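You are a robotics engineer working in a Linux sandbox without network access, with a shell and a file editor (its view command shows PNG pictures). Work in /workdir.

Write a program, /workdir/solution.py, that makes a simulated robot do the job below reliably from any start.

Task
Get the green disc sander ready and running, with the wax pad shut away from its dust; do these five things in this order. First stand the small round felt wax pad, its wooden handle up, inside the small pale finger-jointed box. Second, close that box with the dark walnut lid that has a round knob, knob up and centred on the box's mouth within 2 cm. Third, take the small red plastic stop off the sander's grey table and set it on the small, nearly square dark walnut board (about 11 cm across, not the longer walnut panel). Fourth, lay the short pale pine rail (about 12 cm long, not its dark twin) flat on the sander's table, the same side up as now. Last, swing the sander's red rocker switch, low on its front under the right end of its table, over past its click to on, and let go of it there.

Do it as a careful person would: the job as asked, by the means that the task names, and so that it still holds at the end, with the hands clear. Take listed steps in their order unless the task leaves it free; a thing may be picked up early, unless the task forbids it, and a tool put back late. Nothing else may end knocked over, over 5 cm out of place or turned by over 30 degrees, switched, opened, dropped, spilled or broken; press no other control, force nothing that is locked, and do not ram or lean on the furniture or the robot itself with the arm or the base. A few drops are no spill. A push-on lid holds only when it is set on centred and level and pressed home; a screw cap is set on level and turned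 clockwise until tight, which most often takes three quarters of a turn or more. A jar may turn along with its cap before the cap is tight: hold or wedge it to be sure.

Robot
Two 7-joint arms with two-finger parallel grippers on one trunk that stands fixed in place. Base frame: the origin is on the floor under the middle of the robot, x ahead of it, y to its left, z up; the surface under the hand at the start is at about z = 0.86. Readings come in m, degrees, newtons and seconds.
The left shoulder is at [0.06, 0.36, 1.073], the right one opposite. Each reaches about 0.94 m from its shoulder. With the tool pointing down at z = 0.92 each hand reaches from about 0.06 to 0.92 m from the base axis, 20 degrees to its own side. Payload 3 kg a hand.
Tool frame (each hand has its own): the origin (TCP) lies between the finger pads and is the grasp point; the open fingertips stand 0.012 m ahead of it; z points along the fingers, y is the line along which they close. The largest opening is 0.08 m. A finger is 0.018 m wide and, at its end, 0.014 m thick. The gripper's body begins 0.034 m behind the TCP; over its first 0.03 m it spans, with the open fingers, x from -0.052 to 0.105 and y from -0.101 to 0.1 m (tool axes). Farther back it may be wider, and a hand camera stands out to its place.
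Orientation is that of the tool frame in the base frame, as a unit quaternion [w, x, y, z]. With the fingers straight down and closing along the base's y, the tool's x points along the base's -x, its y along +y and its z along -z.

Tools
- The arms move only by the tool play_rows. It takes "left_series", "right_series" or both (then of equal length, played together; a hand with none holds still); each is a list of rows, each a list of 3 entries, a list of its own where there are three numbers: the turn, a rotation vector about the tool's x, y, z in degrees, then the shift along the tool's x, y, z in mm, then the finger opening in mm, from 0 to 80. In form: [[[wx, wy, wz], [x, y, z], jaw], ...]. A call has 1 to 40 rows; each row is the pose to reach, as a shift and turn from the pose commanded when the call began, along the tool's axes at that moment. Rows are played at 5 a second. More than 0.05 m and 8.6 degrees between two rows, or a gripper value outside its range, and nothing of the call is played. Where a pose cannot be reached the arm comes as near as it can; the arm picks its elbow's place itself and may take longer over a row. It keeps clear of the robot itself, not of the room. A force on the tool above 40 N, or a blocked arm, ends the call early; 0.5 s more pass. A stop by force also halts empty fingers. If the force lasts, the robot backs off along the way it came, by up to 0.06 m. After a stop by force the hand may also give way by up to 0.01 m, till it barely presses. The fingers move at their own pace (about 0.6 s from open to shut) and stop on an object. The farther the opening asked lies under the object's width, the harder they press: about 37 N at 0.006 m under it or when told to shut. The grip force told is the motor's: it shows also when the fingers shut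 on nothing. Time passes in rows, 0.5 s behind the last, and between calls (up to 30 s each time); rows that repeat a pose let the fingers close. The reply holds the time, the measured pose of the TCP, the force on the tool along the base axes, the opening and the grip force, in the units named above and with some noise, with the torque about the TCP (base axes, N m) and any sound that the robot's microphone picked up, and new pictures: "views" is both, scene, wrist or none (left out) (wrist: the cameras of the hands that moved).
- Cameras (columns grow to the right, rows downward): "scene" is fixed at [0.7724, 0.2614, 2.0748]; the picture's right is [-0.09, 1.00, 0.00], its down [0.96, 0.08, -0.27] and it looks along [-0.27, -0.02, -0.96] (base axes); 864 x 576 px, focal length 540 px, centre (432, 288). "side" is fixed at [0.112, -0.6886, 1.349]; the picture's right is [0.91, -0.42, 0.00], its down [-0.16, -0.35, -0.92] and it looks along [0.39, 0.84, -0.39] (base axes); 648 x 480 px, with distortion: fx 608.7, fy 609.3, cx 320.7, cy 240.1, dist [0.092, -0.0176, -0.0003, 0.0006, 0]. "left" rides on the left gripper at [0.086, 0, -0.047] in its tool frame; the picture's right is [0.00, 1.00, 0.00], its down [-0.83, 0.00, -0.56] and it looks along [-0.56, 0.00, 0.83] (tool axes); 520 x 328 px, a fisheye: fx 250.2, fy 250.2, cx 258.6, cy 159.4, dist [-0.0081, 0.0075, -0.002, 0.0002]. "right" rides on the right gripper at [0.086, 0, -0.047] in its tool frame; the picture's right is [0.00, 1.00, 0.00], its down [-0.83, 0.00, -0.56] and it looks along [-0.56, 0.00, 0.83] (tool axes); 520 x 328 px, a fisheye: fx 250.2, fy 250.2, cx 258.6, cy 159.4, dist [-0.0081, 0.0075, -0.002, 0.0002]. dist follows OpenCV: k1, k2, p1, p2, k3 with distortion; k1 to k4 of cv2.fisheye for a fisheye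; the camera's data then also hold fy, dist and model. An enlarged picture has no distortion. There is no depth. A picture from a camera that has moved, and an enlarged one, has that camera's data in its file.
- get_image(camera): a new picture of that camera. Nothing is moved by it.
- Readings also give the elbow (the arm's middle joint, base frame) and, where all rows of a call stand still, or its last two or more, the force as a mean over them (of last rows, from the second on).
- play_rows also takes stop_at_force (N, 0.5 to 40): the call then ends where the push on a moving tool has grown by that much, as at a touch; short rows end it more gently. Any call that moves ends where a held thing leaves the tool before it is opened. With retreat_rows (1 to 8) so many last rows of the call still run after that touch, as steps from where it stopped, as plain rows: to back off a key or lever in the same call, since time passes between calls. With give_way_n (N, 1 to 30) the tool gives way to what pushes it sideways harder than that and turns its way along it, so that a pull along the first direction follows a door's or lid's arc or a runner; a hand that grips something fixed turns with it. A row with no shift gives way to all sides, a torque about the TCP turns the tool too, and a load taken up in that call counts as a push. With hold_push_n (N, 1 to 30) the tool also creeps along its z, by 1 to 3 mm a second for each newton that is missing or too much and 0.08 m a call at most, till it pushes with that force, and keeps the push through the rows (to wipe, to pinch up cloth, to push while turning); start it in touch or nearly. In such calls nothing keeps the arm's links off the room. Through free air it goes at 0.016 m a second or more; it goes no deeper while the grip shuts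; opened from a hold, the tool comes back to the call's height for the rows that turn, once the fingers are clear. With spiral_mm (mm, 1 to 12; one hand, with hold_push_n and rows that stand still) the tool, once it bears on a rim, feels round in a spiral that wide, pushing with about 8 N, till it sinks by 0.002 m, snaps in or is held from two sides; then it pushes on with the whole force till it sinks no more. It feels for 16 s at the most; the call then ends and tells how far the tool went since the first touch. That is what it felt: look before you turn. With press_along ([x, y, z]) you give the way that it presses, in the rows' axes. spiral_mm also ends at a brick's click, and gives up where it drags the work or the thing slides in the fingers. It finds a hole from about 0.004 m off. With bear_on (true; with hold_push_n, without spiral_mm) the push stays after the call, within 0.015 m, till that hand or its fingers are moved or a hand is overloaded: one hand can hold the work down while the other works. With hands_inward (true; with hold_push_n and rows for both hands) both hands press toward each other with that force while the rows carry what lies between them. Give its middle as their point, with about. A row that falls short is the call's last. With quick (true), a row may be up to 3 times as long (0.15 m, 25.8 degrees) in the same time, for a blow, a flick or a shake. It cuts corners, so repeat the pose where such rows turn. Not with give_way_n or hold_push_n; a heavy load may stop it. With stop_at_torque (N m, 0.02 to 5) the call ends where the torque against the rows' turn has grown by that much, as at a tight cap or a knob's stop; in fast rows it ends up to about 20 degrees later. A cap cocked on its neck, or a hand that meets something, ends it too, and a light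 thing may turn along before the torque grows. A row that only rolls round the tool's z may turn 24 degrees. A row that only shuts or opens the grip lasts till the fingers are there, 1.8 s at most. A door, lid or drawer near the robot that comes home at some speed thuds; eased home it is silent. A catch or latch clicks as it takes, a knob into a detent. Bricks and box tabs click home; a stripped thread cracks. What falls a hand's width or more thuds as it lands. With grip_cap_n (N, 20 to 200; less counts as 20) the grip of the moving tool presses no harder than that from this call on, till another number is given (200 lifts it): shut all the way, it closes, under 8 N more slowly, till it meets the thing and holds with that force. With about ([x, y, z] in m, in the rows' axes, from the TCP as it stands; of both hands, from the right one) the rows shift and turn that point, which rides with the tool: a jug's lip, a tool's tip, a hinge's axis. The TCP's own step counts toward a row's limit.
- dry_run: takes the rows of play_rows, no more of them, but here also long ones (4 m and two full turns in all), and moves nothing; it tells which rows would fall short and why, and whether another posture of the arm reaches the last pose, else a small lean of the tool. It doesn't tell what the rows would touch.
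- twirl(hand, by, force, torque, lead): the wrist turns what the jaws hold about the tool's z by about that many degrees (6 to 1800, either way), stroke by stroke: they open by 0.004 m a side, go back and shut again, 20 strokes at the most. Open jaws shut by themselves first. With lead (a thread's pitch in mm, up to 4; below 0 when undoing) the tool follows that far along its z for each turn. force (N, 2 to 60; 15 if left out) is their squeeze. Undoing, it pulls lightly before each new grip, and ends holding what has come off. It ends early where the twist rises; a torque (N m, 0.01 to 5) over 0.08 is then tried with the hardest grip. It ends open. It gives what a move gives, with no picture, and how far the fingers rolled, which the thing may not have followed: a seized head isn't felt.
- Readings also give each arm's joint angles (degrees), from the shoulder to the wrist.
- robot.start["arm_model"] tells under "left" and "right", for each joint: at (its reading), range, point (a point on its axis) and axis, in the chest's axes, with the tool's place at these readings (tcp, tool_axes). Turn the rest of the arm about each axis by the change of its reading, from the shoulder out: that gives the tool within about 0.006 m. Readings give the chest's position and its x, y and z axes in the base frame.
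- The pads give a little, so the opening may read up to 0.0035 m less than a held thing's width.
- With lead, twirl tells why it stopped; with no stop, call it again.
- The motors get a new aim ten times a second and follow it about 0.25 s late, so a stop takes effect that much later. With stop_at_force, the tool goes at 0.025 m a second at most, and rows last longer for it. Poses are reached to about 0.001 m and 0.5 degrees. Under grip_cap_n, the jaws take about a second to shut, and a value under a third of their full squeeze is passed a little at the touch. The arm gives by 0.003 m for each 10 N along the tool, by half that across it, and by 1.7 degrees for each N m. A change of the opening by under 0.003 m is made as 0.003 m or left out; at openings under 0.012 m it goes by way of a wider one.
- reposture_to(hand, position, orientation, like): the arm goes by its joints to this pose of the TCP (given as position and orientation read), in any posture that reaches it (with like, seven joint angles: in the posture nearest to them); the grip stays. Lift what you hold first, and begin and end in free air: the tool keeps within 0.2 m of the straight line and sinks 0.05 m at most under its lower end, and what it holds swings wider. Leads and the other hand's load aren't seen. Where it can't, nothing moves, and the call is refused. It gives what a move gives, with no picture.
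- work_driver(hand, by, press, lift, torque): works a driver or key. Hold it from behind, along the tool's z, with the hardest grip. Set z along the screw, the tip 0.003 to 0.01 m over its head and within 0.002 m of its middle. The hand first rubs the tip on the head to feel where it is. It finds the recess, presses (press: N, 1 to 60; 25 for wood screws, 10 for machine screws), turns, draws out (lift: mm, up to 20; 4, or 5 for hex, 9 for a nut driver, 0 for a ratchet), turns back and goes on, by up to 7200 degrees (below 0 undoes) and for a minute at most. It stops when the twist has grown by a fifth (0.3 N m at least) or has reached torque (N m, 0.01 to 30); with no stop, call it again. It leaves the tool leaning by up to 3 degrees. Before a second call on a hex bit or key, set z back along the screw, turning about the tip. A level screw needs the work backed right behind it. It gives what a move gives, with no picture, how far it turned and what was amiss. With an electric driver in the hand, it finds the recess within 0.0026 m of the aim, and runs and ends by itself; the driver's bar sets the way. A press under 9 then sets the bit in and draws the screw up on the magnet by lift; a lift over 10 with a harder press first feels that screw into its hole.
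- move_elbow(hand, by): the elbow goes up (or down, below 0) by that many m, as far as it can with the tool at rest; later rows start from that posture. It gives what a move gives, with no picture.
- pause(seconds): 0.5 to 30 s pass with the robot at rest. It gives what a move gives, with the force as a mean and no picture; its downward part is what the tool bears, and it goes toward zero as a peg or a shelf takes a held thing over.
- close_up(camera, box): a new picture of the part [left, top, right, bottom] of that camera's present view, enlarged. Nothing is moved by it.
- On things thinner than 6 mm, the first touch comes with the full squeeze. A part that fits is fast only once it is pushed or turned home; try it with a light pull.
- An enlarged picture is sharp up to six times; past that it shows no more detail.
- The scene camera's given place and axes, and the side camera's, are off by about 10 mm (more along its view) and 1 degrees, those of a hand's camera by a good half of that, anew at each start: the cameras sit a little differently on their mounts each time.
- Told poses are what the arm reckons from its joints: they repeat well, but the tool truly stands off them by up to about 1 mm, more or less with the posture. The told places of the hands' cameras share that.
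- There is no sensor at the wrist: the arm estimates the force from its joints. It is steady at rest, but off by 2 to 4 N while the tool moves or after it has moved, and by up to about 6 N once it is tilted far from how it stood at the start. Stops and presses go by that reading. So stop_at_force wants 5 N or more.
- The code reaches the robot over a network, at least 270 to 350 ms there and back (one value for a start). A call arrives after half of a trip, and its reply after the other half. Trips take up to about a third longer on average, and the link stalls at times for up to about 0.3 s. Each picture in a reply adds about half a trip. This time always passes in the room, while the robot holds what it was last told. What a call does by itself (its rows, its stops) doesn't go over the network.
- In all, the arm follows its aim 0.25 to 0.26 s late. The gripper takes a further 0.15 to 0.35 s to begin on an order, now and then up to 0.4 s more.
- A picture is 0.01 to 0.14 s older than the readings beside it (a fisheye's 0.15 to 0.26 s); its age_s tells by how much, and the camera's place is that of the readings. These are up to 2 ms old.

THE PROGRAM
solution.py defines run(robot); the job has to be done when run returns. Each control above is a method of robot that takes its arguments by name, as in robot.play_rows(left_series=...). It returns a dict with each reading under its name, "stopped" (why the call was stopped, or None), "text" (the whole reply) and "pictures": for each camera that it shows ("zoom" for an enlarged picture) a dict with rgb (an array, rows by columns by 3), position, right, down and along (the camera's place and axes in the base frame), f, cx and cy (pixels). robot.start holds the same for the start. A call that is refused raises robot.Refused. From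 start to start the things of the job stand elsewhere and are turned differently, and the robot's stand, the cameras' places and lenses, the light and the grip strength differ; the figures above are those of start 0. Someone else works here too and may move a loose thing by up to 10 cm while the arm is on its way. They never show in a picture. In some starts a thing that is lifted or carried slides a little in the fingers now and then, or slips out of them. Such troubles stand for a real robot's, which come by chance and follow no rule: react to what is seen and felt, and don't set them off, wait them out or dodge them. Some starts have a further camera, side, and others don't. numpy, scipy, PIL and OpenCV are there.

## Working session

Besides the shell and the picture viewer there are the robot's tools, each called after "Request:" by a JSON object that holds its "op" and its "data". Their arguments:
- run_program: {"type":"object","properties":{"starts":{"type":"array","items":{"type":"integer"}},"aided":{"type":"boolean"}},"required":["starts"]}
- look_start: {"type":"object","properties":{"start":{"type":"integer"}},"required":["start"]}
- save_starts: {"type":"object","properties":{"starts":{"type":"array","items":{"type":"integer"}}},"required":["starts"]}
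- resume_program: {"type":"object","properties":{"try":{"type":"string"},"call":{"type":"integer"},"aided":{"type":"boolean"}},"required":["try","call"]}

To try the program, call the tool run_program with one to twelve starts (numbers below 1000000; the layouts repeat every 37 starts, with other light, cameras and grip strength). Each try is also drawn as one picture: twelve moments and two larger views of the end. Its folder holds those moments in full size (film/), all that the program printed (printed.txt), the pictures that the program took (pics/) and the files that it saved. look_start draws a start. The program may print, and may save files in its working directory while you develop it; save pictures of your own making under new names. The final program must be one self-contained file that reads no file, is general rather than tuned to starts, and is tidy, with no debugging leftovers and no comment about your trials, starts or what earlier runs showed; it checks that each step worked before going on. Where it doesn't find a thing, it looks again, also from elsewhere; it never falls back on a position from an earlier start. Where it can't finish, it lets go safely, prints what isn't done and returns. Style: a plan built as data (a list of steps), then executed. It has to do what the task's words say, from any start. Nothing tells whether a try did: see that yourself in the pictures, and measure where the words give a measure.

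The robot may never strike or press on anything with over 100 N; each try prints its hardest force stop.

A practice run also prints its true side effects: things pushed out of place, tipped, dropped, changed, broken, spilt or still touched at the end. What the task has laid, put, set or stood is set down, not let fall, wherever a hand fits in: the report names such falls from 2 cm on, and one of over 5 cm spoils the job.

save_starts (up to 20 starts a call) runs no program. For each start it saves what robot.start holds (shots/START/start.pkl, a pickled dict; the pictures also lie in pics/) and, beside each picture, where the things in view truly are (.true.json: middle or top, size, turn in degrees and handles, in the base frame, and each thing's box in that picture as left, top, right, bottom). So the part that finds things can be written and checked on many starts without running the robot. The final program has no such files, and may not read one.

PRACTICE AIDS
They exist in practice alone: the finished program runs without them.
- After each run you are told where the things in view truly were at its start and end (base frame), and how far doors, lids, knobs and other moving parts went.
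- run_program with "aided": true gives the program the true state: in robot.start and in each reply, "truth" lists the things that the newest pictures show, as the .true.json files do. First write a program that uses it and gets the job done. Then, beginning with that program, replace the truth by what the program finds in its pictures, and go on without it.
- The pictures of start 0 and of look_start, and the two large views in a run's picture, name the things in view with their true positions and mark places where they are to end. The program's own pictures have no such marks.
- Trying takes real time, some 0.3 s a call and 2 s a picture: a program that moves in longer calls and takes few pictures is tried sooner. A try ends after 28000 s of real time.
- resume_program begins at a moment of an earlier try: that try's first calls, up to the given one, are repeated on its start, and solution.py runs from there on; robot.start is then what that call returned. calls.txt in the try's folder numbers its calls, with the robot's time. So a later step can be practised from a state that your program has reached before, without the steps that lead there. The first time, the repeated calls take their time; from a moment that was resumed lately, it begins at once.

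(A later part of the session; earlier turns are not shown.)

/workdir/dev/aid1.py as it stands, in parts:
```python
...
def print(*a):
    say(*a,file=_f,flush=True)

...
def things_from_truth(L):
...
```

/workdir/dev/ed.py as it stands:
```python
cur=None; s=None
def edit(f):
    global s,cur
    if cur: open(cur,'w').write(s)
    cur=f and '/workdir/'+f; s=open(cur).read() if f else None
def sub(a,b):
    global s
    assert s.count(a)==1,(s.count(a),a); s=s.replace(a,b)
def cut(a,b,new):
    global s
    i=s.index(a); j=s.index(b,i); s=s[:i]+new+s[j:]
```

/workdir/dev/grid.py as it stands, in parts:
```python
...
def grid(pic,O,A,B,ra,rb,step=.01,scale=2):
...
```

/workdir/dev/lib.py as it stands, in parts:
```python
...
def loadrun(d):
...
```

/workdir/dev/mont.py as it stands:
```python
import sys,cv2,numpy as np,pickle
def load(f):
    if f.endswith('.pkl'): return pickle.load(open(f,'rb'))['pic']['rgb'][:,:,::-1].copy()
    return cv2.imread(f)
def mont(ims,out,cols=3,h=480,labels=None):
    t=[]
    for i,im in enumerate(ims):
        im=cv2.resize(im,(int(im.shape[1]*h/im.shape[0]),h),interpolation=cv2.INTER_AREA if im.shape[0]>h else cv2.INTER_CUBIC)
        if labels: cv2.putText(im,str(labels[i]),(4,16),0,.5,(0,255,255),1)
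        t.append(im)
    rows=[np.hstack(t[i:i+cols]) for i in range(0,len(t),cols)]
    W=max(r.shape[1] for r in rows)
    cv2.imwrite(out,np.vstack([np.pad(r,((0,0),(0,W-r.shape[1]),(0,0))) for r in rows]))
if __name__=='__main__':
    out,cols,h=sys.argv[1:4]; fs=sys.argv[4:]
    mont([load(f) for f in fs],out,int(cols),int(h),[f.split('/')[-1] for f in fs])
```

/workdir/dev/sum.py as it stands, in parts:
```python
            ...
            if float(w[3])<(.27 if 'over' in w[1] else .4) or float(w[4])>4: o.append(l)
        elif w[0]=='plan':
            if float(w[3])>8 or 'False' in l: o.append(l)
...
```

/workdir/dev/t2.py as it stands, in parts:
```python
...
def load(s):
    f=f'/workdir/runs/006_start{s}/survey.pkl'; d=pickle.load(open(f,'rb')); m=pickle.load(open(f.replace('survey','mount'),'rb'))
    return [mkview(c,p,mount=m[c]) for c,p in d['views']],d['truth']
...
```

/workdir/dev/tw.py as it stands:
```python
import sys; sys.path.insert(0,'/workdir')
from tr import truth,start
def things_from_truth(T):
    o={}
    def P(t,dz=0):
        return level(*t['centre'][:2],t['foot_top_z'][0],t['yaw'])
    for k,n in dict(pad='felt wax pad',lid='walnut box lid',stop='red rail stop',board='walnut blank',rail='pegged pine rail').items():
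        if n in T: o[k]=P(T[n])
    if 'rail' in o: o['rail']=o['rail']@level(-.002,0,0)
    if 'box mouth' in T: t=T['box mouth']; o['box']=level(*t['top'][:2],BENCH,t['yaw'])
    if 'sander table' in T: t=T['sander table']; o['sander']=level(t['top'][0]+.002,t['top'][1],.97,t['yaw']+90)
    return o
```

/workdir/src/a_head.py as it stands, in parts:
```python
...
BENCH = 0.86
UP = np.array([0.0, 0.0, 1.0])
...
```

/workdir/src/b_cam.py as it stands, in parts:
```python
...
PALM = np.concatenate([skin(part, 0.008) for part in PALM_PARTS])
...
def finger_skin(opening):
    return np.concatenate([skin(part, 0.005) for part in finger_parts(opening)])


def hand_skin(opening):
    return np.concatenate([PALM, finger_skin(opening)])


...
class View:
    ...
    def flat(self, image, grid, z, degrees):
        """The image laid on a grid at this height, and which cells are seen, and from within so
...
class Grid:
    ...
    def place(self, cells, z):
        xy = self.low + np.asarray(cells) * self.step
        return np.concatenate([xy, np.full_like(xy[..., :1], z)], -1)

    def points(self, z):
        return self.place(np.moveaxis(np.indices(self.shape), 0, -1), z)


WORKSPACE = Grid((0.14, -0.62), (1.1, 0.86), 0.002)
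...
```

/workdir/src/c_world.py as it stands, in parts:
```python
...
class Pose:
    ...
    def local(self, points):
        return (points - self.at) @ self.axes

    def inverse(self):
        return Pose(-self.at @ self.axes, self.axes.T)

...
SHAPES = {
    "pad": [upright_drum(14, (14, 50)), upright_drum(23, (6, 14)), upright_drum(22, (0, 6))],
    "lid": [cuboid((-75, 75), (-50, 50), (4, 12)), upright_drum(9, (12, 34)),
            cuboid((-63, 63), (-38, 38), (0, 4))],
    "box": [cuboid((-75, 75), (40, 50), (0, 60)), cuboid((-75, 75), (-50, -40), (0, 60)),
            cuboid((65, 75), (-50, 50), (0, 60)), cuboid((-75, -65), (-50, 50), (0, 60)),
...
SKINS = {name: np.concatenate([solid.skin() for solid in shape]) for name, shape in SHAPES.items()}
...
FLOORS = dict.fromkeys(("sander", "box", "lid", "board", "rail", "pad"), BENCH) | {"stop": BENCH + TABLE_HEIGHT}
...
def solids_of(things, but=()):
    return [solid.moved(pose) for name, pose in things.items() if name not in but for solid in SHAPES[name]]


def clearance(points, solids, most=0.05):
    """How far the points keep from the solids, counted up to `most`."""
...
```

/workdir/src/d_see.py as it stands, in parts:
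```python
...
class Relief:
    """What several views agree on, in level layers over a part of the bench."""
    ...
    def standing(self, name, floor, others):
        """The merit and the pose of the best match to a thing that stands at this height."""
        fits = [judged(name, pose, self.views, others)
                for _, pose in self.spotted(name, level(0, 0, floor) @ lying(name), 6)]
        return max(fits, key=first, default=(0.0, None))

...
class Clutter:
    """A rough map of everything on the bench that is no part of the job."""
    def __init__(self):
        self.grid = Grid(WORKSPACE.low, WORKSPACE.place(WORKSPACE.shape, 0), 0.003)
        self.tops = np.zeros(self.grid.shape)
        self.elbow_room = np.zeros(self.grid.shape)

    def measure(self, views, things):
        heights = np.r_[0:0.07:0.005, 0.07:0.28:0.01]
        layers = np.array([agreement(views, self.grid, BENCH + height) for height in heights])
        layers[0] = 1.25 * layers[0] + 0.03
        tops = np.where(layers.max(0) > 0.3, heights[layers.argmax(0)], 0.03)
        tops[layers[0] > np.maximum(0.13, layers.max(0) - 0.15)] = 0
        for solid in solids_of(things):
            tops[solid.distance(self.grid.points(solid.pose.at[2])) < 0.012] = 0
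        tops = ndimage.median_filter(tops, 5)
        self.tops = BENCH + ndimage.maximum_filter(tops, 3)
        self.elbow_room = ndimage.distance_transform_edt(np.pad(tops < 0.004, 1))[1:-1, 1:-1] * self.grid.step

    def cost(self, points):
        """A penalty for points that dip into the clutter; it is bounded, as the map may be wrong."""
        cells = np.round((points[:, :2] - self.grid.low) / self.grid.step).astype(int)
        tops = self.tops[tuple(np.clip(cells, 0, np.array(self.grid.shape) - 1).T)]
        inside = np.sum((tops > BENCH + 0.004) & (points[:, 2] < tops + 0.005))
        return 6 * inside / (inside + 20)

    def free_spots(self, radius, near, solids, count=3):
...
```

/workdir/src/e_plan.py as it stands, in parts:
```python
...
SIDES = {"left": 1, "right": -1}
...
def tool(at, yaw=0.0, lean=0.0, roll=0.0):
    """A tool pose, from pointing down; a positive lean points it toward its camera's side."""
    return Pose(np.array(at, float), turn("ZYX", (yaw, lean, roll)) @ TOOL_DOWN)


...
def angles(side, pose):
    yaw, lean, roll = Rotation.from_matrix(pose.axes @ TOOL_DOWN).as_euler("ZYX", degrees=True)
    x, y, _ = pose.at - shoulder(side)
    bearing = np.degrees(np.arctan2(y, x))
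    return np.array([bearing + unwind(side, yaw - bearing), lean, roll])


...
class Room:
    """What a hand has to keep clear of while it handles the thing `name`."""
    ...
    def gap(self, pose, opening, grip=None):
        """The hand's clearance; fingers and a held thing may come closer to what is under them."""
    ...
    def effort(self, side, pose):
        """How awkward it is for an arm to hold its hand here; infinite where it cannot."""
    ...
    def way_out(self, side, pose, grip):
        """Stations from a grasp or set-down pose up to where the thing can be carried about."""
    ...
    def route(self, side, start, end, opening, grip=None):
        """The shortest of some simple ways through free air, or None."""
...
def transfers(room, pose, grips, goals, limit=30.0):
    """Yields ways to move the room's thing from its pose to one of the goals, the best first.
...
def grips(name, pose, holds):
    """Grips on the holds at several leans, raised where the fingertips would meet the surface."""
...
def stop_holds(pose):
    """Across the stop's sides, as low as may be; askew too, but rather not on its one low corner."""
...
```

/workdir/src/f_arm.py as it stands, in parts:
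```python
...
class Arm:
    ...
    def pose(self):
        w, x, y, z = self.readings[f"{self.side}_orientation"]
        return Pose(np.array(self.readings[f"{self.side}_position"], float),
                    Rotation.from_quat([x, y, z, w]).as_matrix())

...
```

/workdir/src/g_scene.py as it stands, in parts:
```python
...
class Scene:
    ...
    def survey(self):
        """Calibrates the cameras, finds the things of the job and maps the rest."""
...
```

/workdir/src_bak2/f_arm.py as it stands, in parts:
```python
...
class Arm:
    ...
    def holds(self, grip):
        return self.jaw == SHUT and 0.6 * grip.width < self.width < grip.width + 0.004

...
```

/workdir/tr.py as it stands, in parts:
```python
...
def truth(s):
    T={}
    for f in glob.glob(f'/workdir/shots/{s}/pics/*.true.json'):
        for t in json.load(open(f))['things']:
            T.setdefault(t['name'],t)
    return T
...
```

Request:
{"op": "run_program", "data": {"starts": [32,33,34,35,36,27], "aided": true}}

```text
start 32: the program ran to its end; ended at 261 s after 102 calls; force stops 0; side effects: none; picture: runs/022_start32/film.png
truly, at the start (base frame, m): felt wax pad middle [0.325, -0.069, 0.885], turned 172.0 degrees; finger-jointed box top [0.7, -0.19, 0.865], turned -90.0 degrees; walnut box lid middle [0.44, 0.011, 0.877], turned -90.0 degrees; box mouth top [0.7, -0.19, 0.916], turned -90.0 degrees; red rail stop middle [0.722, 0.118, 0.985], turned -35.0 degrees; walnut blank middle [0.809, 0.329, 0.868], turned -76.0 degrees; pegged pine rail middle [0.474, 0.191, 0.871], turned 1.0 degrees; sander table top [0.746, 0.04, 0.97], turned -90.0 degrees; sander switch middle [0.793, -0.081, 0.908], turned to -11.0 degrees (shut -11.0, open 11.0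); carver power button middle [0.555, -0.328, 0.911], slid to -0.0 (shut 0.0, open 0.002); head up button middle [0.575, -0.372, 0.911], slid to -0.0 (shut 0.0, open 0.002); head down button middle [0.532, -0.372, 0.911], slid to -0.0 (shut 0.0, open 0.002); carriage forward button middle [0.575, -0.413, 0.911], slid to -0.0 (shut 0.0, open 0.002); carriage back button middle [0.532, -0.413, 0.911], slid to -0.0 (shut 0.0, open 0.002); oil dish middle [0.56, 0.33, 0.875], turned -82.0 degrees; finger-jointed box middle [0.7, -0.19, 0.89], turned -90.0 degrees
truly, at the end (base frame, m): felt wax pad middle [0.701, -0.192, 0.89], turned 169.0 degrees; walnut box lid middle [0.7, -0.191, 0.933], turned -90.0 degrees; box mouth top [0.7, -0.19, 0.916], turned -90.0 degrees; red rail stop middle [0.81, 0.329, 0.891], turned -16.0 degrees; walnut blank middle [0.809, 0.329, 0.868], turned -76.0 degrees; pegged pine rail middle [0.746, 0.074, 0.981], turned -68.0 degrees; sander table top [0.746, 0.04, 0.97], turned -90.0 degrees; sander switch middle [0.793, -0.081, 0.908], turned to 11.0 degrees (shut -11.0, open 11.0); gantry return button middle [0.532, -0.454, 0.911], slid to -0.0 (shut 0.0, open 0.002); gantry away button middle [0.575, -0.454, 0.911], slid to -0.0 (shut 0.0, open 0.002); carriage back button middle [0.532, -0.413, 0.911], slid to -0.0 (shut 0.0, open 0.002); carriage forward button middle [0.575, -0.413, 0.911], slid to -0.0 (shut 0.0, open 0.002); head down button middle [0.532, -0.372, 0.911], slid to -0.0 (shut 0.0, open 0.002)
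truly, parts that move: sander switch turns from -11 (shut) to 11 (open) degrees: -11 at the start, -11 to 11 on the way, 11 at the end; carver power button slides from 0 (shut) to 2 (open) mm: -0 at the start, -0 to -0 on the way, -0 at the end; head up button slides from 0 (shut) to 2 (open) mm: -0 at the start, -0 to -0 on the way, -0 at the end; head down button slides from 0 (shut) to 2 (open) mm: -0 at the start, -0 to -0 on the way, -0 at the end; carriage forward button slides from 0 (shut) to 2 (open) mm: -0 at the start, -0 to -0 on the way, -0 at the end; carriage back button slides from 0 (shut) to 2 (open) mm: -0 at the start, -0 to -0 on the way, -0 at the end; gantry away button slides from 0 (shut) to 2 (open) mm: -0 at the start, -0 to -0 on the way, -0 at the end; gantry return button slides from 0 (shut) to 2 (open) mm: -0 at the start, -0 to -0 on the way, -0 at the end
Done: stand the wax pad in the box
Done: close the box with its lid
Done: set the stop on the walnut board
Done: lay the pine rail on the sander's table
Done: switch the sander on

start 33: the program ran to its end; ended at 262 s after 103 calls; force stops 0; side effects: none; picture: runs/022_start33/film.png
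truly, at the start (base frame, m): felt wax pad middle [0.453, -0.078, 0.885], turned -146.0 degrees; finger-jointed box top [0.7, -0.19, 0.865], turned -90.0 degrees; walnut box lid middle [0.311, -0.219, 0.877], turned -90.0 degrees; box mouth top [0.7, -0.19, 0.916], turned -90.0 degrees; red rail stop middle [0.75, -0.017, 0.985], turned 11.0 degrees; walnut blank middle [0.854, 0.336, 0.868], turned -84.0 degrees; pegged pine rail middle [0.437, 0.22, 0.871], turned 117.0 degrees; sander table top [0.746, 0.04, 0.97], turned -90.0 degrees; sander switch middle [0.793, -0.081, 0.908], turned to -11.0 degrees (shut -11.0, open 11.0); pegged walnut rail middle [0.602, 0.115, 0.871], turned 7.0 degrees; carver power button middle [0.555, -0.328, 0.911], slid to -0.0 (shut 0.0, open 0.002); oil dish middle [0.56, 0.33, 0.875], turned -82.0 degrees; head up button middle [0.575, -0.372, 0.911], slid to -0.0 (shut 0.0, open 0.002); head down button middle [0.532, -0.372, 0.911], slid to -0.0 (shut 0.0, open 0.002); wax tin lid middle [0.57, -0.04, 0.883], turned -80.0 degrees; finger-jointed box middle [0.7, -0.19, 0.89], turned -90.0 degrees
truly, at the end (base frame, m): felt wax pad middle [0.7, -0.189, 0.89], turned -149.0 degrees; walnut box lid middle [0.7, -0.19, 0.933], turned -90.0 degrees; box mouth top [0.7, -0.19, 0.916], turned -90.0 degrees; red rail stop middle [0.854, 0.336, 0.891], turned 5.0 degrees; walnut blank middle [0.854, 0.336, 0.868], turned -84.0 degrees; pegged pine rail middle [0.744, 0.078, 0.981], turned 111.0 degrees; sander table top [0.746, 0.04, 0.97], turned -90.0 degrees; sander switch middle [0.793, -0.081, 0.908], turned to 10.9 degrees (shut -11.0, open 11.0); gantry return button middle [0.532, -0.454, 0.911], slid to -0.0 (shut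 0.0, open 0.002); gantry away button middle [0.575, -0.454, 0.911], slid to -0.0 (shut 0.0, open 0.002); carriage back button middle [0.532, -0.413, 0.911], slid to -0.0 (shut 0.0, open 0.002); carriage forward button middle [0.575, -0.413, 0.911], slid to -0.0 (shut 0.0, open 0.002); head down button middle [0.532, -0.372, 0.911], slid to -0.0 (shut 0.0, open 0.002); walnut panel middle [0.6, 0.585, 0.868], turned -90.0 degrees
truly, parts that move: sander switch turns from -11 (shut) to 11 (open) degrees: -11 at the start, -11 to 10.9 on the way, 10.9 at the end; carver power button slides from 0 (shut) to 2 (open) mm: -0 at the start, -0 to -0 on the way, -0 at the end; head up button slides from 0 (shut) to 2 (open) mm: -0 at the start, -0 to -0 on the way, -0 at the end; head down button slides from 0 (shut) to 2 (open) mm: -0 at the start, -0 to -0 on the way, -0 at the end; carriage forward button slides from 0 (shut) to 2 (open) mm: -0 at the start, -0 to -0 on the way, -0 at the end; carriage back button slides from 0 (shut) to 2 (open) mm: -0 at the start, -0 to -0 on the way, -0 at the end; gantry away button slides from 0 (shut) to 2 (open) mm: -0 at the start, -0 to -0 on the way, -0 at the end; gantry return button slides from 0 (shut) to 2 (open) mm: -0 at the start, -0 to -0 on the way, -0 at the end
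Done: stand the wax pad in the box
Done: close the box with its lid
Done: set the stop on the walnut board
Done: lay the pine rail on the sander's table
Done: switch the sander on

start 34: the program ran to its end; ended at 276 s after 117 calls; force stops 0; side effects: none; picture: runs/022_start34/film.png
truly, at the start (base frame, m): felt wax pad middle [0.538, 0.046, 0.885], turned -7.0 degrees; finger-jointed box top [0.7, 0.11, 0.865], turned -90.0 degrees; walnut box lid middle [0.304, 0.047, 0.877], turned -90.0 degrees; box mouth top [0.7, 0.11, 0.916], turned -90.0 degrees; red rail stop middle [0.722, 0.294, 0.985], turned -25.0 degrees; walnut blank middle [0.813, 0.611, 0.868], turned -108.0 degrees; pegged pine rail middle [0.615, 0.495, 0.871], turned 13.0 degrees; sander table top [0.746, 0.34, 0.97], turned -90.0 degrees; sander switch middle [0.793, 0.219, 0.908], turned to -11.0 degrees (shut -11.0, open 11.0); carver power button middle [0.555, -0.028, 0.911], slid to -0.0 (shut 0.0, open 0.002); head down button middle [0.532, -0.072, 0.911], slid to -0.0 (shut 0.0, open 0.002); head up button middle [0.575, -0.072, 0.911], slid to -0.0 (shut 0.0, open 0.002); carriage back button middle [0.532, -0.113, 0.911], slid to -0.0 (shut 0.0, open 0.002); carriage forward button middle [0.575, -0.113, 0.911], slid to -0.0 (shut 0.0, open 0.002); gantry return button middle [0.532, -0.154, 0.911], slid to -0.0 (shut 0.0, open 0.002); gantry away button middle [0.575, -0.154, 0.911], slid to -0.0 (shut 0.0, open 0.002)
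truly, at the end (base frame, m): felt wax pad middle [0.701, 0.112, 0.89], turned 22.0 degrees; walnut box lid middle [0.701, 0.111, 0.933], turned -91.0 degrees; box mouth top [0.7, 0.11, 0.916], turned -90.0 degrees; red rail stop middle [0.814, 0.612, 0.891], turned -2.0 degrees; walnut blank middle [0.813, 0.611, 0.868], turned -108.0 degrees; pegged pine rail middle [0.747, 0.305, 0.981], turned 69.0 degrees; sander table top [0.746, 0.34, 0.97], turned -90.0 degrees; sander switch middle [0.793, 0.219, 0.908], turned to 10.9 degrees (shut -11.0, open 11.0); oil dish middle [0.56, 0.63, 0.875], turned -82.0 degrees
truly, parts that move: sander switch turns from -11 (shut) to 11 (open) degrees: -11 at the start, -11 to 10.9 on the way, 10.9 at the end; carver power button slides from 0 (shut) to 2 (open) mm: -0 at the start, -0 to -0 on the way, -0 at the end; head down button slides from 0 (shut) to 2 (open) mm: -0 at the start, -0 to -0 on the way, -0 at the end; head up button slides from 0 (shut) to 2 (open) mm: -0 at the start, -0 to -0 on the way, -0 at the end; carriage back button slides from 0 (shut) to 2 (open) mm: -0 at the start, -0 to -0 on the way, -0 at the end; carriage forward button slides from 0 (shut) to 2 (open) mm: -0 at the start, -0 to -0 on the way, -0 at the end; gantry return button slides from 0 (shut) to 2 (open) mm: -0 at the start, -0 to -0 on the way, -0 at the end; gantry away button slides from 0 (shut) to 2 (open) mm: -0 at the start, -0 to -0 on the way, -0 at the end
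Done: stand the wax pad in the box
close the box with its lid: the fingers missed the lid
Done: close the box with its lid
Done: set the stop on the walnut board
Done: lay the pine rail on the sander's table
Done: switch the sander on

start 35: the program ran to its end; ended at 306 s after 121 calls; force stops 0; side effects: none; picture: runs/022_start35/film.png
truly, at the start (base frame, m): felt wax pad middle [0.515, -0.266, 0.885], turned 86.0 degrees; finger-jointed box top [0.7, -0.19, 0.865], turned -90.0 degrees; walnut box lid middle [0.363, -0.052, 0.877], turned -90.0 degrees; box mouth top [0.7, -0.19, 0.916], turned -90.0 degrees; red rail stop middle [0.755, 0.066, 0.985], turned 105.0 degrees; walnut blank middle [0.877, 0.242, 0.868], turned -34.0 degrees; pegged pine rail middle [0.459, 0.306, 0.871], turned 70.0 degrees; sander table top [0.746, 0.04, 0.97], turned -90.0 degrees; sander switch middle [0.793, -0.081, 0.908], turned to -11.0 degrees (shut -11.0, open 11.0); carver power button middle [0.555, -0.328, 0.911], slid to -0.0 (shut 0.0, open 0.002); head up button middle [0.575, -0.372, 0.911], slid to -0.0 (shut 0.0, open 0.002); head down button middle [0.532, -0.372, 0.911], slid to -0.0 (shut 0.0, open 0.002); carriage forward button middle [0.575, -0.413, 0.911], slid to -0.0 (shut 0.0, open 0.002); carriage back button middle [0.532, -0.413, 0.911], slid to -0.0 (shut 0.0, open 0.002); gantry away button middle [0.575, -0.454, 0.911], slid to -0.0 (shut 0.0, open 0.002); gantry return button middle [0.532, -0.454, 0.911], slid to -0.0 (shut 0.0, open 0.002)
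truly, at the end (base frame, m): felt wax pad middle [0.7, -0.189, 0.89], turned 72.0 degrees; walnut box lid middle [0.699, -0.189, 0.933], turned -90.0 degrees; box mouth top [0.7, -0.19, 0.916], turned -90.0 degrees; red rail stop middle [0.878, 0.24, 0.891], turned 71.0 degrees; walnut blank middle [0.877, 0.242, 0.868], turned -34.0 degrees; pegged pine rail middle [0.746, 0.006, 0.981], turned 68.0 degrees; sander table top [0.746, 0.04, 0.97], turned -90.0 degrees; sander switch middle [0.793, -0.081, 0.908], turned to 10.9 degrees (shut -11.0, open 11.0); gantry return button middle [0.532, -0.454, 0.911], slid to -0.0 (shut 0.0, open 0.002); gantry away button middle [0.575, -0.454, 0.911], slid to -0.0 (shut 0.0, open 0.002); carriage back button middle [0.532, -0.413, 0.911], slid to -0.0 (shut 0.0, open 0.002); carriage forward button middle [0.575, -0.413, 0.911], slid to -0.0 (shut 0.0, open 0.002); head down button middle [0.532, -0.372, 0.911], slid to -0.0 (shut 0.0, open 0.002); walnut panel middle [0.6, 0.585, 0.868], turned -90.0 degrees; head up button middle [0.575, -0.372, 0.911], slid to -0.0 (shut 0.0, open 0.002)
truly, parts that move: sander switch turns from -11 (shut) to 11 (open) degrees: -11 at the start, -11 to 10.9 on the way, 10.9 at the end; carver power button slides from 0 (shut) to 2 (open) mm: -0 at the start, -0 to -0 on the way, -0 at the end; head up button slides from 0 (shut) to 2 (open) mm: -0 at the start, -0 to -0 on the way, -0 at the end; head down button slides from 0 (shut) to 2 (open) mm: -0 at the start, -0 to -0 on the way, -0 at the end; carriage forward button slides from 0 (shut) to 2 (open) mm: -0 at the start, -0 to -0 on the way, -0 at the end; carriage back button slides from 0 (shut) to 2 (open) mm: -0 at the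 start, -0 to -0 on the way, -0 at the end; gantry away button slides from 0 (shut) to 2 (open) mm: -0 at the start, -0 to -0 on the way, -0 at the end; gantry return button slides from 0 (shut) to 2 (open) mm: -0 at the start, -0 to -0 on the way, -0 at the end
stand the wax pad in the box: the right arm stopped in row 7 (right hand): the force on the tool changed by as much as was asked
Done: stand the wax pad in the box
Done: close the box with its lid
Done: set the stop on the walnut board
Done: lay the pine rail on the sander's table
Done: switch the sander on

start 36: the program ran to its end; ended at 298 s after 114 calls; force stops 0; side effects: none; picture: runs/022_start36/film.png
truly, at the start (base frame, m): felt wax pad middle [0.442, -0.075, 0.885], turned 44.0 degrees; finger-jointed box top [0.75, -0.14, 0.865], turned -90.0 degrees; walnut box lid middle [0.416, -0.319, 0.877], turned -90.0 degrees; box mouth top [0.75, -0.14, 0.916], turned -90.0 degrees; red rail stop middle [0.825, 0.089, 0.985], turned 180.0 degrees; walnut blank middle [0.862, 0.376, 0.868], turned -156.0 degrees; pegged pine rail middle [0.499, 0.191, 0.871], turned 32.0 degrees; sander table top [0.796, 0.09, 0.97], turned -90.0 degrees; sander switch middle [0.843, -0.031, 0.908], turned to -11.0 degrees (shut -11.0, open 11.0); oil dish middle [0.61, 0.38, 0.875], turned -82.0 degrees; pegged walnut rail middle [0.652, 0.165, 0.871], turned 7.0 degrees; carver power button middle [0.605, -0.278, 0.911], slid to -0.0 (shut 0.0, open 0.002); head down button middle [0.582, -0.322, 0.911], slid to -0.0 (shut 0.0, open 0.002); head up button middle [0.625, -0.322, 0.911], slid to -0.0 (shut 0.0, open 0.002); carriage back button middle [0.582, -0.363, 0.911], slid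 to -0.0 (shut 0.0, open 0.002); carriage forward button middle [0.625, -0.363, 0.911], slid to -0.0 (shut 0.0, open 0.002)
truly, at the end (base frame, m): felt wax pad middle [0.751, -0.14, 0.89], turned 40.0 degrees; walnut box lid middle [0.75, -0.14, 0.933], turned -90.0 degrees; box mouth top [0.75, -0.14, 0.916], turned -90.0 degrees; red rail stop middle [0.863, 0.375, 0.891], turned -147.0 degrees; walnut blank middle [0.862, 0.376, 0.868], turned -156.0 degrees; pegged pine rail middle [0.795, 0.128, 0.981], turned 111.0 degrees; sander table top [0.796, 0.09, 0.97], turned -90.0 degrees; sander switch middle [0.843, -0.031, 0.908], turned to 11.0 degrees (shut -11.0, open 11.0); gantry return button middle [0.582, -0.404, 0.911], slid to -0.0 (shut 0.0, open 0.002)
truly, parts that move: sander switch turns from -11 (shut) to 11 (open) degrees: -11 at the start, -11 to 11 on the way, 11 at the end; carver power button slides from 0 (shut) to 2 (open) mm: -0 at the start, -0 to -0 on the way, -0 at the end; head down button slides from 0 (shut) to 2 (open) mm: -0 at the start, -0 to -0 on the way, -0 at the end; head up button slides from 0 (shut) to 2 (open) mm: -0 at the start, -0 to -0 on the way, -0 at the end; carriage back button slides from 0 (shut) to 2 (open) mm: -0 at the start, -0 to -0 on the way, -0 at the end; carriage forward button slides from 0 (shut) to 2 (open) mm: -0 at the start, -0 to -0 on the way, -0 at the end; gantry return button slides from 0 (shut) to 2 (open) mm: -0 at the start, -0 to -0 on the way, -0 at the end; gantry away button slides from 0 (shut) to 2 (open) mm: -0 at the start, -0 to -0 on the way, -0 at the end
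Done: stand the wax pad in the box
Done: close the box with its lid
set the stop on the walnut board: there is no way to grip the stop
Done: set the stop on the walnut board
Done: lay the pine rail on the sander's table
Done: switch the sander on

start 27: the program ran to its end; ended at 275 s after 116 calls; force stops 0; side effects: none; picture: runs/022_start27/film.png
truly, at the start (base frame, m): felt wax pad middle [0.671, 0.297, 0.885], turned 99.0 degrees; finger-jointed box top [0.7, 0.16, 0.865], turned -90.0 degrees; walnut box lid middle [0.34, 0.364, 0.877], turned -90.0 degrees; box mouth top [0.7, 0.16, 0.916], turned -90.0 degrees; red rail stop middle [0.725, 0.458, 0.985], turned 43.0 degrees; walnut blank middle [0.84, 0.66, 0.868], turned -13.0 degrees; pegged pine rail middle [0.436, 0.601, 0.871], turned 125.0 degrees; sander table top [0.746, 0.39, 0.97], turned -90.0 degrees; sander switch middle [0.793, 0.269, 0.908], turned to -11.0 degrees (shut -11.0, open 11.0); carver power button middle [0.555, 0.022, 0.911], slid to -0.0 (shut 0.0, open 0.002); head down button middle [0.532, -0.022, 0.911], slid to -0.0 (shut 0.0, open 0.002); head up button middle [0.575, -0.022, 0.911], slid to -0.0 (shut 0.0, open 0.002); carriage back button middle [0.532, -0.063, 0.911], slid to -0.0 (shut 0.0, open 0.002); carriage forward button middle [0.575, -0.063, 0.911], slid to -0.0 (shut 0.0, open 0.002); gantry return button middle [0.532, -0.104, 0.911], slid to -0.0 (shut 0.0, open 0.002); gantry away button middle [0.575, -0.104, 0.911], slid to -0.0 (shut 0.0, open 0.002)
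truly, at the end (base frame, m): felt wax pad middle [0.7, 0.16, 0.89], turned 87.0 degrees; walnut box lid middle [0.7, 0.16, 0.933], turned -90.0 degrees; box mouth top [0.7, 0.16, 0.916], turned -90.0 degrees; red rail stop middle [0.84, 0.661, 0.891], turned 92.0 degrees; walnut blank middle [0.84, 0.66, 0.868], turned -13.0 degrees; pegged pine rail middle [0.748, 0.356, 0.981], turned 69.0 degrees; sander table top [0.746, 0.39, 0.97], turned -90.0 degrees; sander switch middle [0.793, 0.269, 0.908], turned to 10.9 degrees (shut -11.0, open 11.0); oil dish middle [0.56, 0.68, 0.875], turned -82.0 degrees
truly, parts that move: sander switch turns from -11 (shut) to 11 (open) degrees: -11 at the start, -11 to 10.9 on the way, 10.9 at the end; carver power button slides from 0 (shut) to 2 (open) mm: -0 at the start, -0 to -0 on the way, -0 at the end; head down button slides from 0 (shut) to 2 (open) mm: -0 at the start, -0 to -0 on the way, -0 at the end; head up button slides from 0 (shut) to 2 (open) mm: -0 at the start, -0 to -0 on the way, -0 at the end; carriage back button slides from 0 (shut) to 2 (open) mm: -0 at the start, -0 to -0 on the way, -0 at the end; carriage forward button slides from 0 (shut) to 2 (open) mm: -0 at the start, -0 to -0 on the way, -0 at the end; gantry return button slides from 0 (shut) to 2 (open) mm: -0 at the start, -0 to -0 on the way, -0 at the end; gantry away button slides from 0 (shut) to 2 (open) mm: -0 at the start, -0 to -0 on the way, -0 at the end
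Done: stand the wax pad in the box
close the box with its lid: the fingers missed the lid
Done: close the box with its lid
Done: set the stop on the walnut board
Done: lay the pine rail on the sander's table
Done: switch the sander on
```

```bash
cd /workdir; python3 dev/sum.py 022; grep -h "lineup\|rubbed" runs/022*/detail.txt | cut -c1-150; grep -B4 -A8 "no way" runs/022_start36/detail.txt | cut -c1-160; sed -n 8,22p runs/022_start35/detail.txt | cut -c1-190
```

```text
== 022_start27 min merit (0.63, 'board') max err 1.8 end t 274.7
    TRUTH moved walnut box lid [ 6. 63.  0.] 0 t 134.4
    pick raised the fingers missed the lid t 141.1
    standing lid 0.68 [0.6, 0.8, 0.0] y0.1 tilt0/0 5
== 022_start32 min merit (0.57, 'pad') max err 1.3 end t 261.3
== 022_start33 min merit (0.57, 'pad') max err 1.5 end t 261.5
== 022_start34 min merit (0.61, 'pad') max err 1.3 end t 275.7
    TRUTH moved walnut box lid [49. 47.  0.] 0 t 128.0
    pick raised the fingers missed the lid t 134.7
    standing lid 0.72 [0.3, 1.4, 0.0] y0.7 tilt0/0 6
== 022_start35 min merit (0.58, 'pad') max err 1.8 end t 305.5
    TRUTH moved felt wax pad [-58.   4.   0.] 0 t 97.2
    stop: stopped in row 7 (right hand): the force on the tool changed by as much as  12 [0.5143, -0.2666, 0.9222] [2.5, -0.6, 0.6] 0.0421
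    pick raised the right arm stopped in row 7 (right hand): the force on the tool changed by as much as was asked t 99.5
    standing pad 0.5 [-0.6, -0.5, 0.0] y0.0 tilt0/0 6
    fallen pad 0.51 [-1.2, -0.4, 0.9] y-0.0 tilt0/0 6 2
  lineup lid [1.4, 0.9, 0.1] y-0.3 tilt0/1 box [1.4, 1.6, 0.0] y0.1 tilt0/0 shift [-1.4 -0.5  0. ]
  rubbed True 0.1
  lineup lid [0.7, -0.3, 0.7] y-0.5 tilt0/1 box [0.7, -0.7, 0.0] y-0.0 tilt0/0 shift [-0.4  0.9  0. ]
  rubbed True -0.0
  lineup lid [0.1, 1.1, -0.8] y0.2 tilt0/0 box [0.5, 1.0, 0.0] y0.1 tilt0/0 shift [ 0.4 -1.2  0. ]
  rubbed True 0.6
  lineup lid [0.7, 1.1, 0.5] y-0.2 tilt0/0 box [0.6, 1.3, 0.0] y-0.0 tilt0/0 shift [-0.4 -0.3  0. ]
  rubbed True 0.1
  lineup lid [-0.0, -0.4, 0.2] y-0.1 tilt0/1 box [-0.6, 0.4, 0.0] y-0.1 tilt0/0 shift [-0.1  0.1  0. ]
  rubbed True -0.2
  lineup lid [1.0, -0.2, 0.5] y0.4 tilt0/0 box [1.3, -0.2, 0.0] y-0.0 tilt0/0 shift [0.3 0.8 0. ]
  rubbed True 0.2
   stop: stopped in row 11 (right hand): the force on the tool changed by as much as 6 [0.7509, -0.1397, 0.9452] [-1.2, 0.8, 0.6] 0.0175
  down [0.1 0.2 0.2] t 149.6
  rubbed True 0.2
  shows after_lid lid 0.72 0.6 [0.6, -0.5, 0.0] y-0.3 tilt0/0
   plan raised there is no way to grip the stop t 154.6
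  standing stop 0.64 [1.5, -0.9, 0.0] y-2.8 tilt0/0 4
  located stop t 174.4
plan stop left 9.8 [-173.   40.    0.] [-147.   40.   -0.] w 33 final True tilt 0 0.7 t 174.4
  picked 0.0277 t 203.2
  shows over_stop board 0.41 0.6 [1.6, -0.8, 0.0] y-0.9 tilt0/0
  inhand [1.3, 0.6, -1.0] y-9.1 tilt0/2 0.0274
   stop: stopped in row 13 (left hand): the force on the tool changed by as much as  6 [0.8641, 0.3752, 0.8936] [-1.5, 1.7, 0.5] 0.0274
  down [0.5 0.  0.1] t 217.3
survey 93 t 62.8 set()
plan pad right 0.0 [-0.  0.  0.] [-0.  0.  0.] w 28 final True tilt 0 0.6 t 62.8
  shows hover_pad pad 0.6 0.8 [-0.8, -0.5, 0.0] y0.2 tilt0/0
   TRUTH moved felt wax pad [-58.   4.   0.] 0 t 97.2
   stop: stopped in row 7 (right hand): the force on the tool changed by as much as  12 [0.5143, -0.2666, 0.9222] [2.5, -0.6, 0.6] 0.0421
   pick raised the right arm stopped in row 7 (right hand): the force on the tool changed by as much as was asked t 99.5
  standing pad 0.5 [-0.6, -0.5, 0.0] y0.0 tilt0/0 6
  fallen pad 0.51 [-1.2, -0.4, 0.9] y-0.0 tilt0/0 6 2
  located pad t 118.7
plan pad right 0.0 [30.  0.  0.] [20.  0.  0.] w 28 final True tilt 0 0.2 t 118.7
  shows hover_pad pad 0.57 0.8 [-1.2, -0.4, 0.9] y-0.0 tilt0/0
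  picked 0.0273 t 133.5
  shows over_pad box 0.55 0.4 [-0.9, 0.2, 0.0] y-0.1 tilt0/0
  inhand [-0.9, -0.7, 0.6] y0.0 tilt0/1 0.0273
   stop: stopped in row 12 (right hand): the force on the tool changed by as much as 6 [0.6989, -0.1894, 0.9049] [1.2, -0.7, -1.2] 0.0273Traceback (most recent call last):
  File "/workdir/dev/sum.py", line 13, in <module>
    if float(w[3])>8 or 'False' in l: o.append(l)
       ~~~~~^^^^^^
ValueError: could not convert string to float: 'is'
```

```bash
cd /workdir; sed -i "s/elif w\[0\]=='plan':/elif w[0]=='plan' and w[1]!='raised':/" dev/sum.py; python3 dev/sum.py 022 36; cat > dev/p10.py <<'E'
exec(open('/workdir/dev/lib.py').read())
def surveyed(d):
    f=d+'/survey.pkl'
    if not os.path.exists(f):
        L=loadrun(d); V=[l['view'] for l in L if l['tag']=='survey']; th={}; R=Relief(V,WORKSPACE)
        for n,fl in FLOORS.items(): th[n]=R.standing(n,fl,solids_of(th))[1]
        c=Clutter(); c.measure(V,th); pickle.dump(({k:(p.at,p.axes) for k,p in th.items()},c.__dict__|{'grid':None}),open(f,'wb'))
    th,cd=pickle.load(open(f,'rb')); c=Clutter(); cd.pop('grid'); c.__dict__.update(cd)
    return {k:Pose(*p) for k,p in th.items()},c
if __name__=='__main__':
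    ims=[]
    for d in sys.argv[1:]:
        d='/workdir/runs/'+d; th,c=surveyed(d); L=loadrun(d); v=[l['view'] for l in L if l['cam']=='scene'][0]
        im=v.flat(v.rgb,c.grid,BENCH+.04,89)[0][:,:,::-1]
        h=cv2.applyColorMap(np.uint8(np.clip((c.tops-BENCH)/.1,0,1)*255),cv2.COLORMAP_JET)
        ims+=[cv2.resize(x,None,fx=2,fy=2) for x in (im,cv2.addWeighted(im,.4,h,.6,0))]
    mont(ims,'/workdir/pics/a.png',2,480)
E
python3 dev/p10.py 022_start35 022_start36
```

```text
== 022_start36 min merit (0.56, 'pad') max err 2.6 end t 297.4
    plan raised there is no way to grip the stop t 154.6
    standing stop 0.64 [1.5, -0.9, 0.0] y-2.8 tilt0/0 4
    plan stop left 9.8 [-173.   40.    0.] [-147.   40.   -0.] w 33 final True tilt 0 0.7 t 174.4
```

View /workdir/pics/a.png

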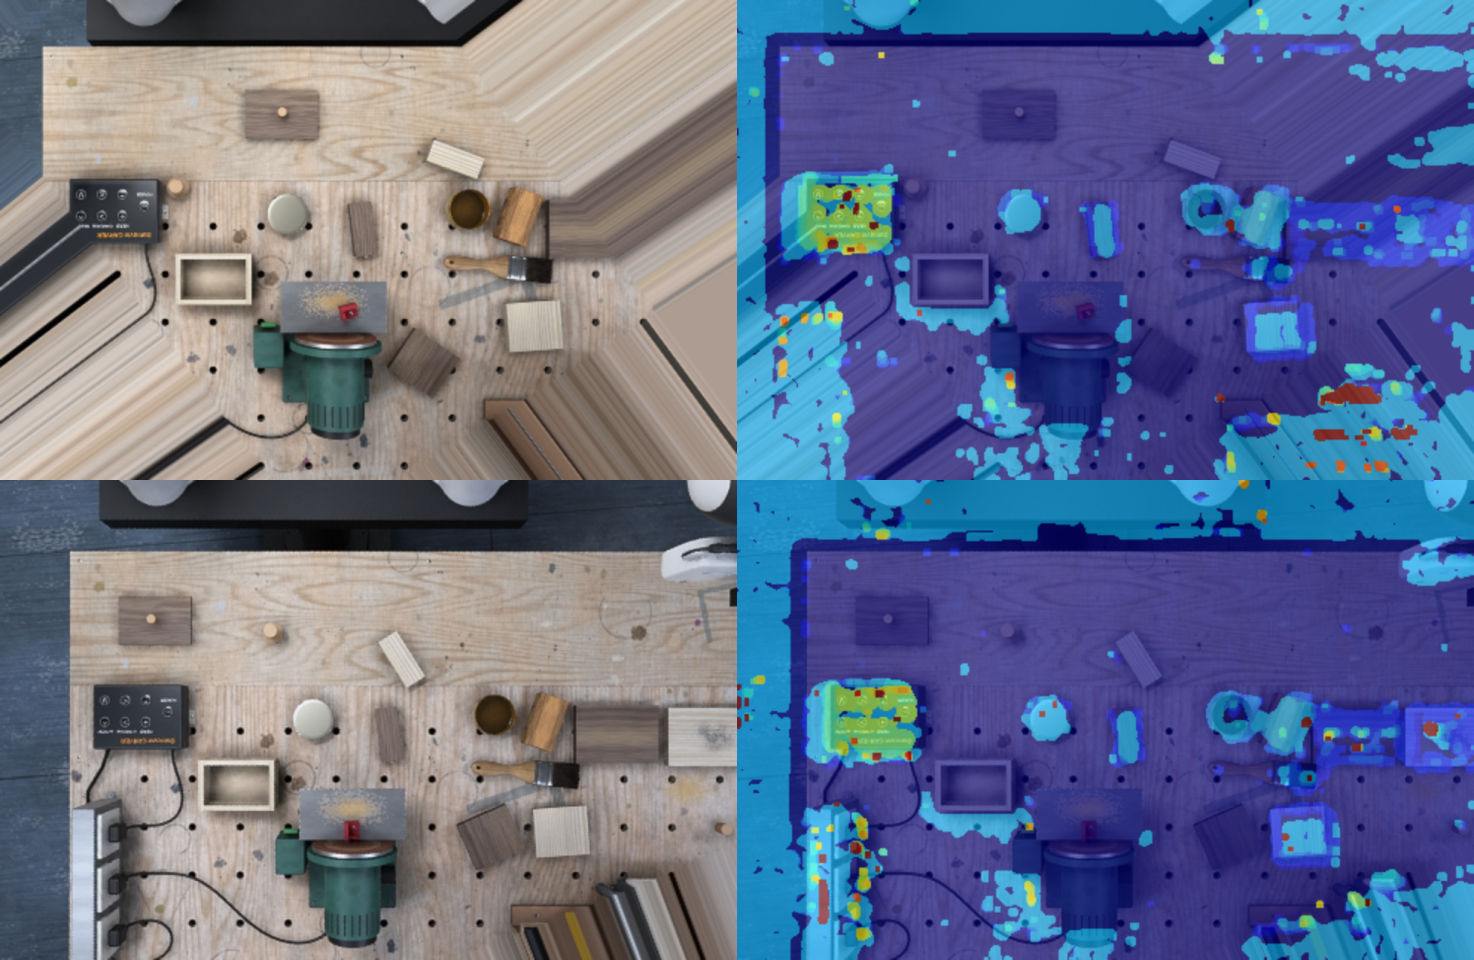

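```bash
cd /workdir; python3 - <<'E'
exec(open('/workdir/dev/ed.py').read())
edit('src/d_see.py')
sub('''        self.tops = np.zeros(self.grid.shape)
''','''        self.tops = np.zeros((2, *self.grid.shape))
''')
sub('''        self.tops = BENCH + ndimage.maximum_filter(tops, 3)
''','''        self.tops = BENCH + np.array([ndimage.maximum_filter(tops, size) for size in (3, 11)])
''')
sub('''        """A penalty for points that dip into the clutter; it is bounded, as the map may be wrong."""
        cells = np.round((points[:, :2] - self.grid.low) / self.grid.step).astype(int)
        tops = self.tops[tuple(np.clip(cells, 0, np.array(self.grid.shape) - 1).T)]
        inside = np.sum((tops > BENCH + 0.004) & (points[:, 2] < tops + 0.005))
        return 6 * inside / (inside + 20)
''','''        """A penalty for points that dip into the clutter or come close; it is bounded, as the map
        may be wrong."""
        cells = np.round((points[:, :2] - self.grid.low) / self.grid.step).astype(int)
        rows, columns = np.clip(cells, 0, np.array(self.grid.shape) - 1).T
        tops = self.tops[:, rows, columns]
        inside = np.sum((tops > BENCH + 0.004) & (points[:, 2] < tops + 0.005), axis=1)
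        return inside / (inside + 20) @ (5, 2)
''')
edit('dev/p10.py'); sub("(c.tops-BENCH)","(c.tops[0]-BENCH)"); edit(None)
E
rm runs/*/survey.pkl; cat > dev/t9.py <<'E'
__name__='x'; exec(open('/workdir/dev/p10.py').read())
def show(name,th,c,holds,goal,n=3):
    room=Room(th,c,name); t=time.time(); k=0
    for p in itertools.islice(transfers(room,th[name],list(grips(name,th[name],holds(th[name]))),goal(th)),n):
        k+=1; print('  ',name,p.side,round(p.cost,1),angles(p.side,p.lift[0]).round(),angles(p.side,p.lower[0]).round(),round(p.grip.width*1000),'gap',round(room.gap(p.lift[0],p.grip.opening)*1000,1),'route',bool(room.route(p.side,p.lift[-1],p.lower[-1],p.grip.width,p.grip)),round(time.time()-t,1))
    if not k: print('  ',name,'none')
th,c=surveyed('/workdir/runs/022_start35'); show('pad',th,c,pad_holds,in_box)
th,c=surveyed('/workdir/runs/022_start36'); q=th['sander'].inverse()@th['stop']; print(q.at,q.yaw,th['sander'].at); show('stop',th,c,stop_holds,on_board,14)
E
python3 dev/t9.py
```

```text
   pad right 0.3 [-75.   0.   0.] [-30.   0.   0.] 28 gap 36.0 route True 0.6
   pad right 0.3 [-75.  10.  -0.] [-30.  10.   0.] 28 gap 34.3 route True 0.7
   pad right 0.3 [75. 10.  0.] [-0. 10. -0.] 28 gap 34.1 route True 0.8
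[ 0.02836941 -0.00140994  0.        ] 179.25976811227463 [0.79882582 0.08936859 0.97      ]
   stop none
```

```bash
cd /workdir; cat > dev/t10.py <<'E'
__name__='x'; exec(open('/workdir/dev/p10.py').read())
th,c=surveyed('/workdir/runs/022_start36'); room=Room(th,c,'stop'); pose=th['stop']
for g in grips('stop',pose,stop_holds(pose)):
    h=pose@g.tool; a=angles('left',h)
    if abs(a[1])<25 or g.width>.034: continue
    P=clearance(h.place(PALM),room.solids); 
    if P<-.002: continue
    print(a.round(),round(g.width*1000),'self',round(clearance(g.tool.place(hand_skin(g.opening)),SHAPES['stop'])*1000,1),'palm',round(P*1000,1),'fing',round(clearance(h.place(finger_skin(g.opening))+.009*UP,room.solids)*1000,1),'eff',[round(room.effort(s,h),1) for s in SIDES],'out',round(room.way_out('left',h,g)[0],1), (th['sander'].local(h.at)*1000).round())
E
python3 dev/t10.py; python3 - <<'E'
import sys; sys.path.insert(0,'/workdir')
exec(open('/workdir/dev/lib.py').read())
Q=[]
for s in range(37):
    th=things_from_truth(truth(s)); q=th['sander'].inverse()@th['stop']; P=q.place(SKINS['stop']); Q.append((P[:,0].max(),P[:,0].min(),np.abs(P[:,1]).max()))
print((np.array(Q)*1000).round().T)
E
```

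```text
[-190.   30.    0.] 33 self 5.5 palm 2.8 fing 3.4 eff [np.float64(0.4), inf] out 2.6 [28. -1. 17.]
[-190.   40.    0.] 33 self 5.6 palm 10.1 fing 2.6 eff [np.float64(0.4), inf] out 1.8 [28. -1. 17.]
[-190.   50.    0.] 33 self 5.6 palm 3.5 fing 2.2 eff [np.float64(0.4), np.float64(1.3)] out 2.1 [28. -1. 17.]
[-10. -50.   0.] 33 self 5.6 palm 9.3 fing 2.2 eff [np.float64(0.0), np.float64(1.1)] out 1.9 [28. -1. 17.]
[-10. -40.   0.] 33 self 5.6 palm 7.1 fing 2.6 eff [np.float64(0.0), inf] out 1.8 [28. -1. 17.]
[-180.   30.    0.] 28 self 5.5 palm 3.3 fing 4.4 eff [np.float64(0.4), inf] out 1.6 [33. -1. 17.]
[-180.   40.    0.] 28 self 5.5 palm 9.8 fing 3.6 eff [np.float64(0.4), np.float64(2.5)] out 1.3 [33. -1. 17.]
[-180.   50.    0.] 28 self 5.5 palm 3.5 fing 3.2 eff [np.float64(0.3), np.float64(0.5)] out 1.8 [33. -1. 17.]
[ -0. -50.   0.] 28 self 5.5 palm 8.3 fing 3.2 eff [np.float64(0.0), np.float64(0.2)] out 1.5 [33. -1. 17.]
[ -0. -40.   0.] 28 self 5.5 palm 4.8 fing 3.6 eff [np.float64(0.0), np.float64(2.2)] out 1.3 [33. -1. 17.]
[-170.   30.    0.] 33 self 5.5 palm 2.8 fing 4.2 eff [np.float64(0.3), inf] out 1.8 [28. -1. 17.]
[-170.   40.    0.] 33 self 5.6 palm 10.3 fing 3.4 eff [np.float64(0.3), np.float64(0.8)] out 1.4 [28. -1. 17.]
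[-170.   50.    0.] 33 self 5.6 palm 3.5 fing 3.0 eff [np.float64(0.3), np.float64(0.3)] out 1.8 [28. -1. 17.]
[ 10. -50.  -0.] 33 self 5.6 palm 10.0 fing 3.0 eff [np.float64(0.0), np.float64(0.0)] out 1.6 [28. -1. 17.]
[ 10. -40.  -0.] 33 self 5.6 palm 7.5 fing 3.4 eff [np.float64(0.0), np.float64(0.4)] out 1.4 [28. -1. 17.]
[[ 34. -14.  26. -13.  -2.  33.  -3.  43.  -9. -10.  41.  46.  39.  52.
   33.  37.  -3.  13.  27.  37.  34.  50.  20.  43.  -4.  40.  -9.  -2.
   17.  16.  39.  -0.  -5.  20.  -6.  25.  43.]
 [ -0. -48. -16. -53. -36.  -1. -43.   5. -49. -52.   3.   8.   1.  12.
   -9.  -5. -39. -29. -15.  -3.  -8.  10. -22.   1. -46.   2. -41. -44.
  -23. -18.  -3. -40. -47. -16. -46. -11.  11.]
 [ 49.  84.  62.  52.  98.  23.  42.  76.  59.  93.  35.  21.  92. 103.
   51.  57.  69. 100.  84.  29.  56.  56.  76. 103.  28.  90.  27.  89.
   74. 102.  76.  60.  99.  74.  65.  45.  15.]]
```

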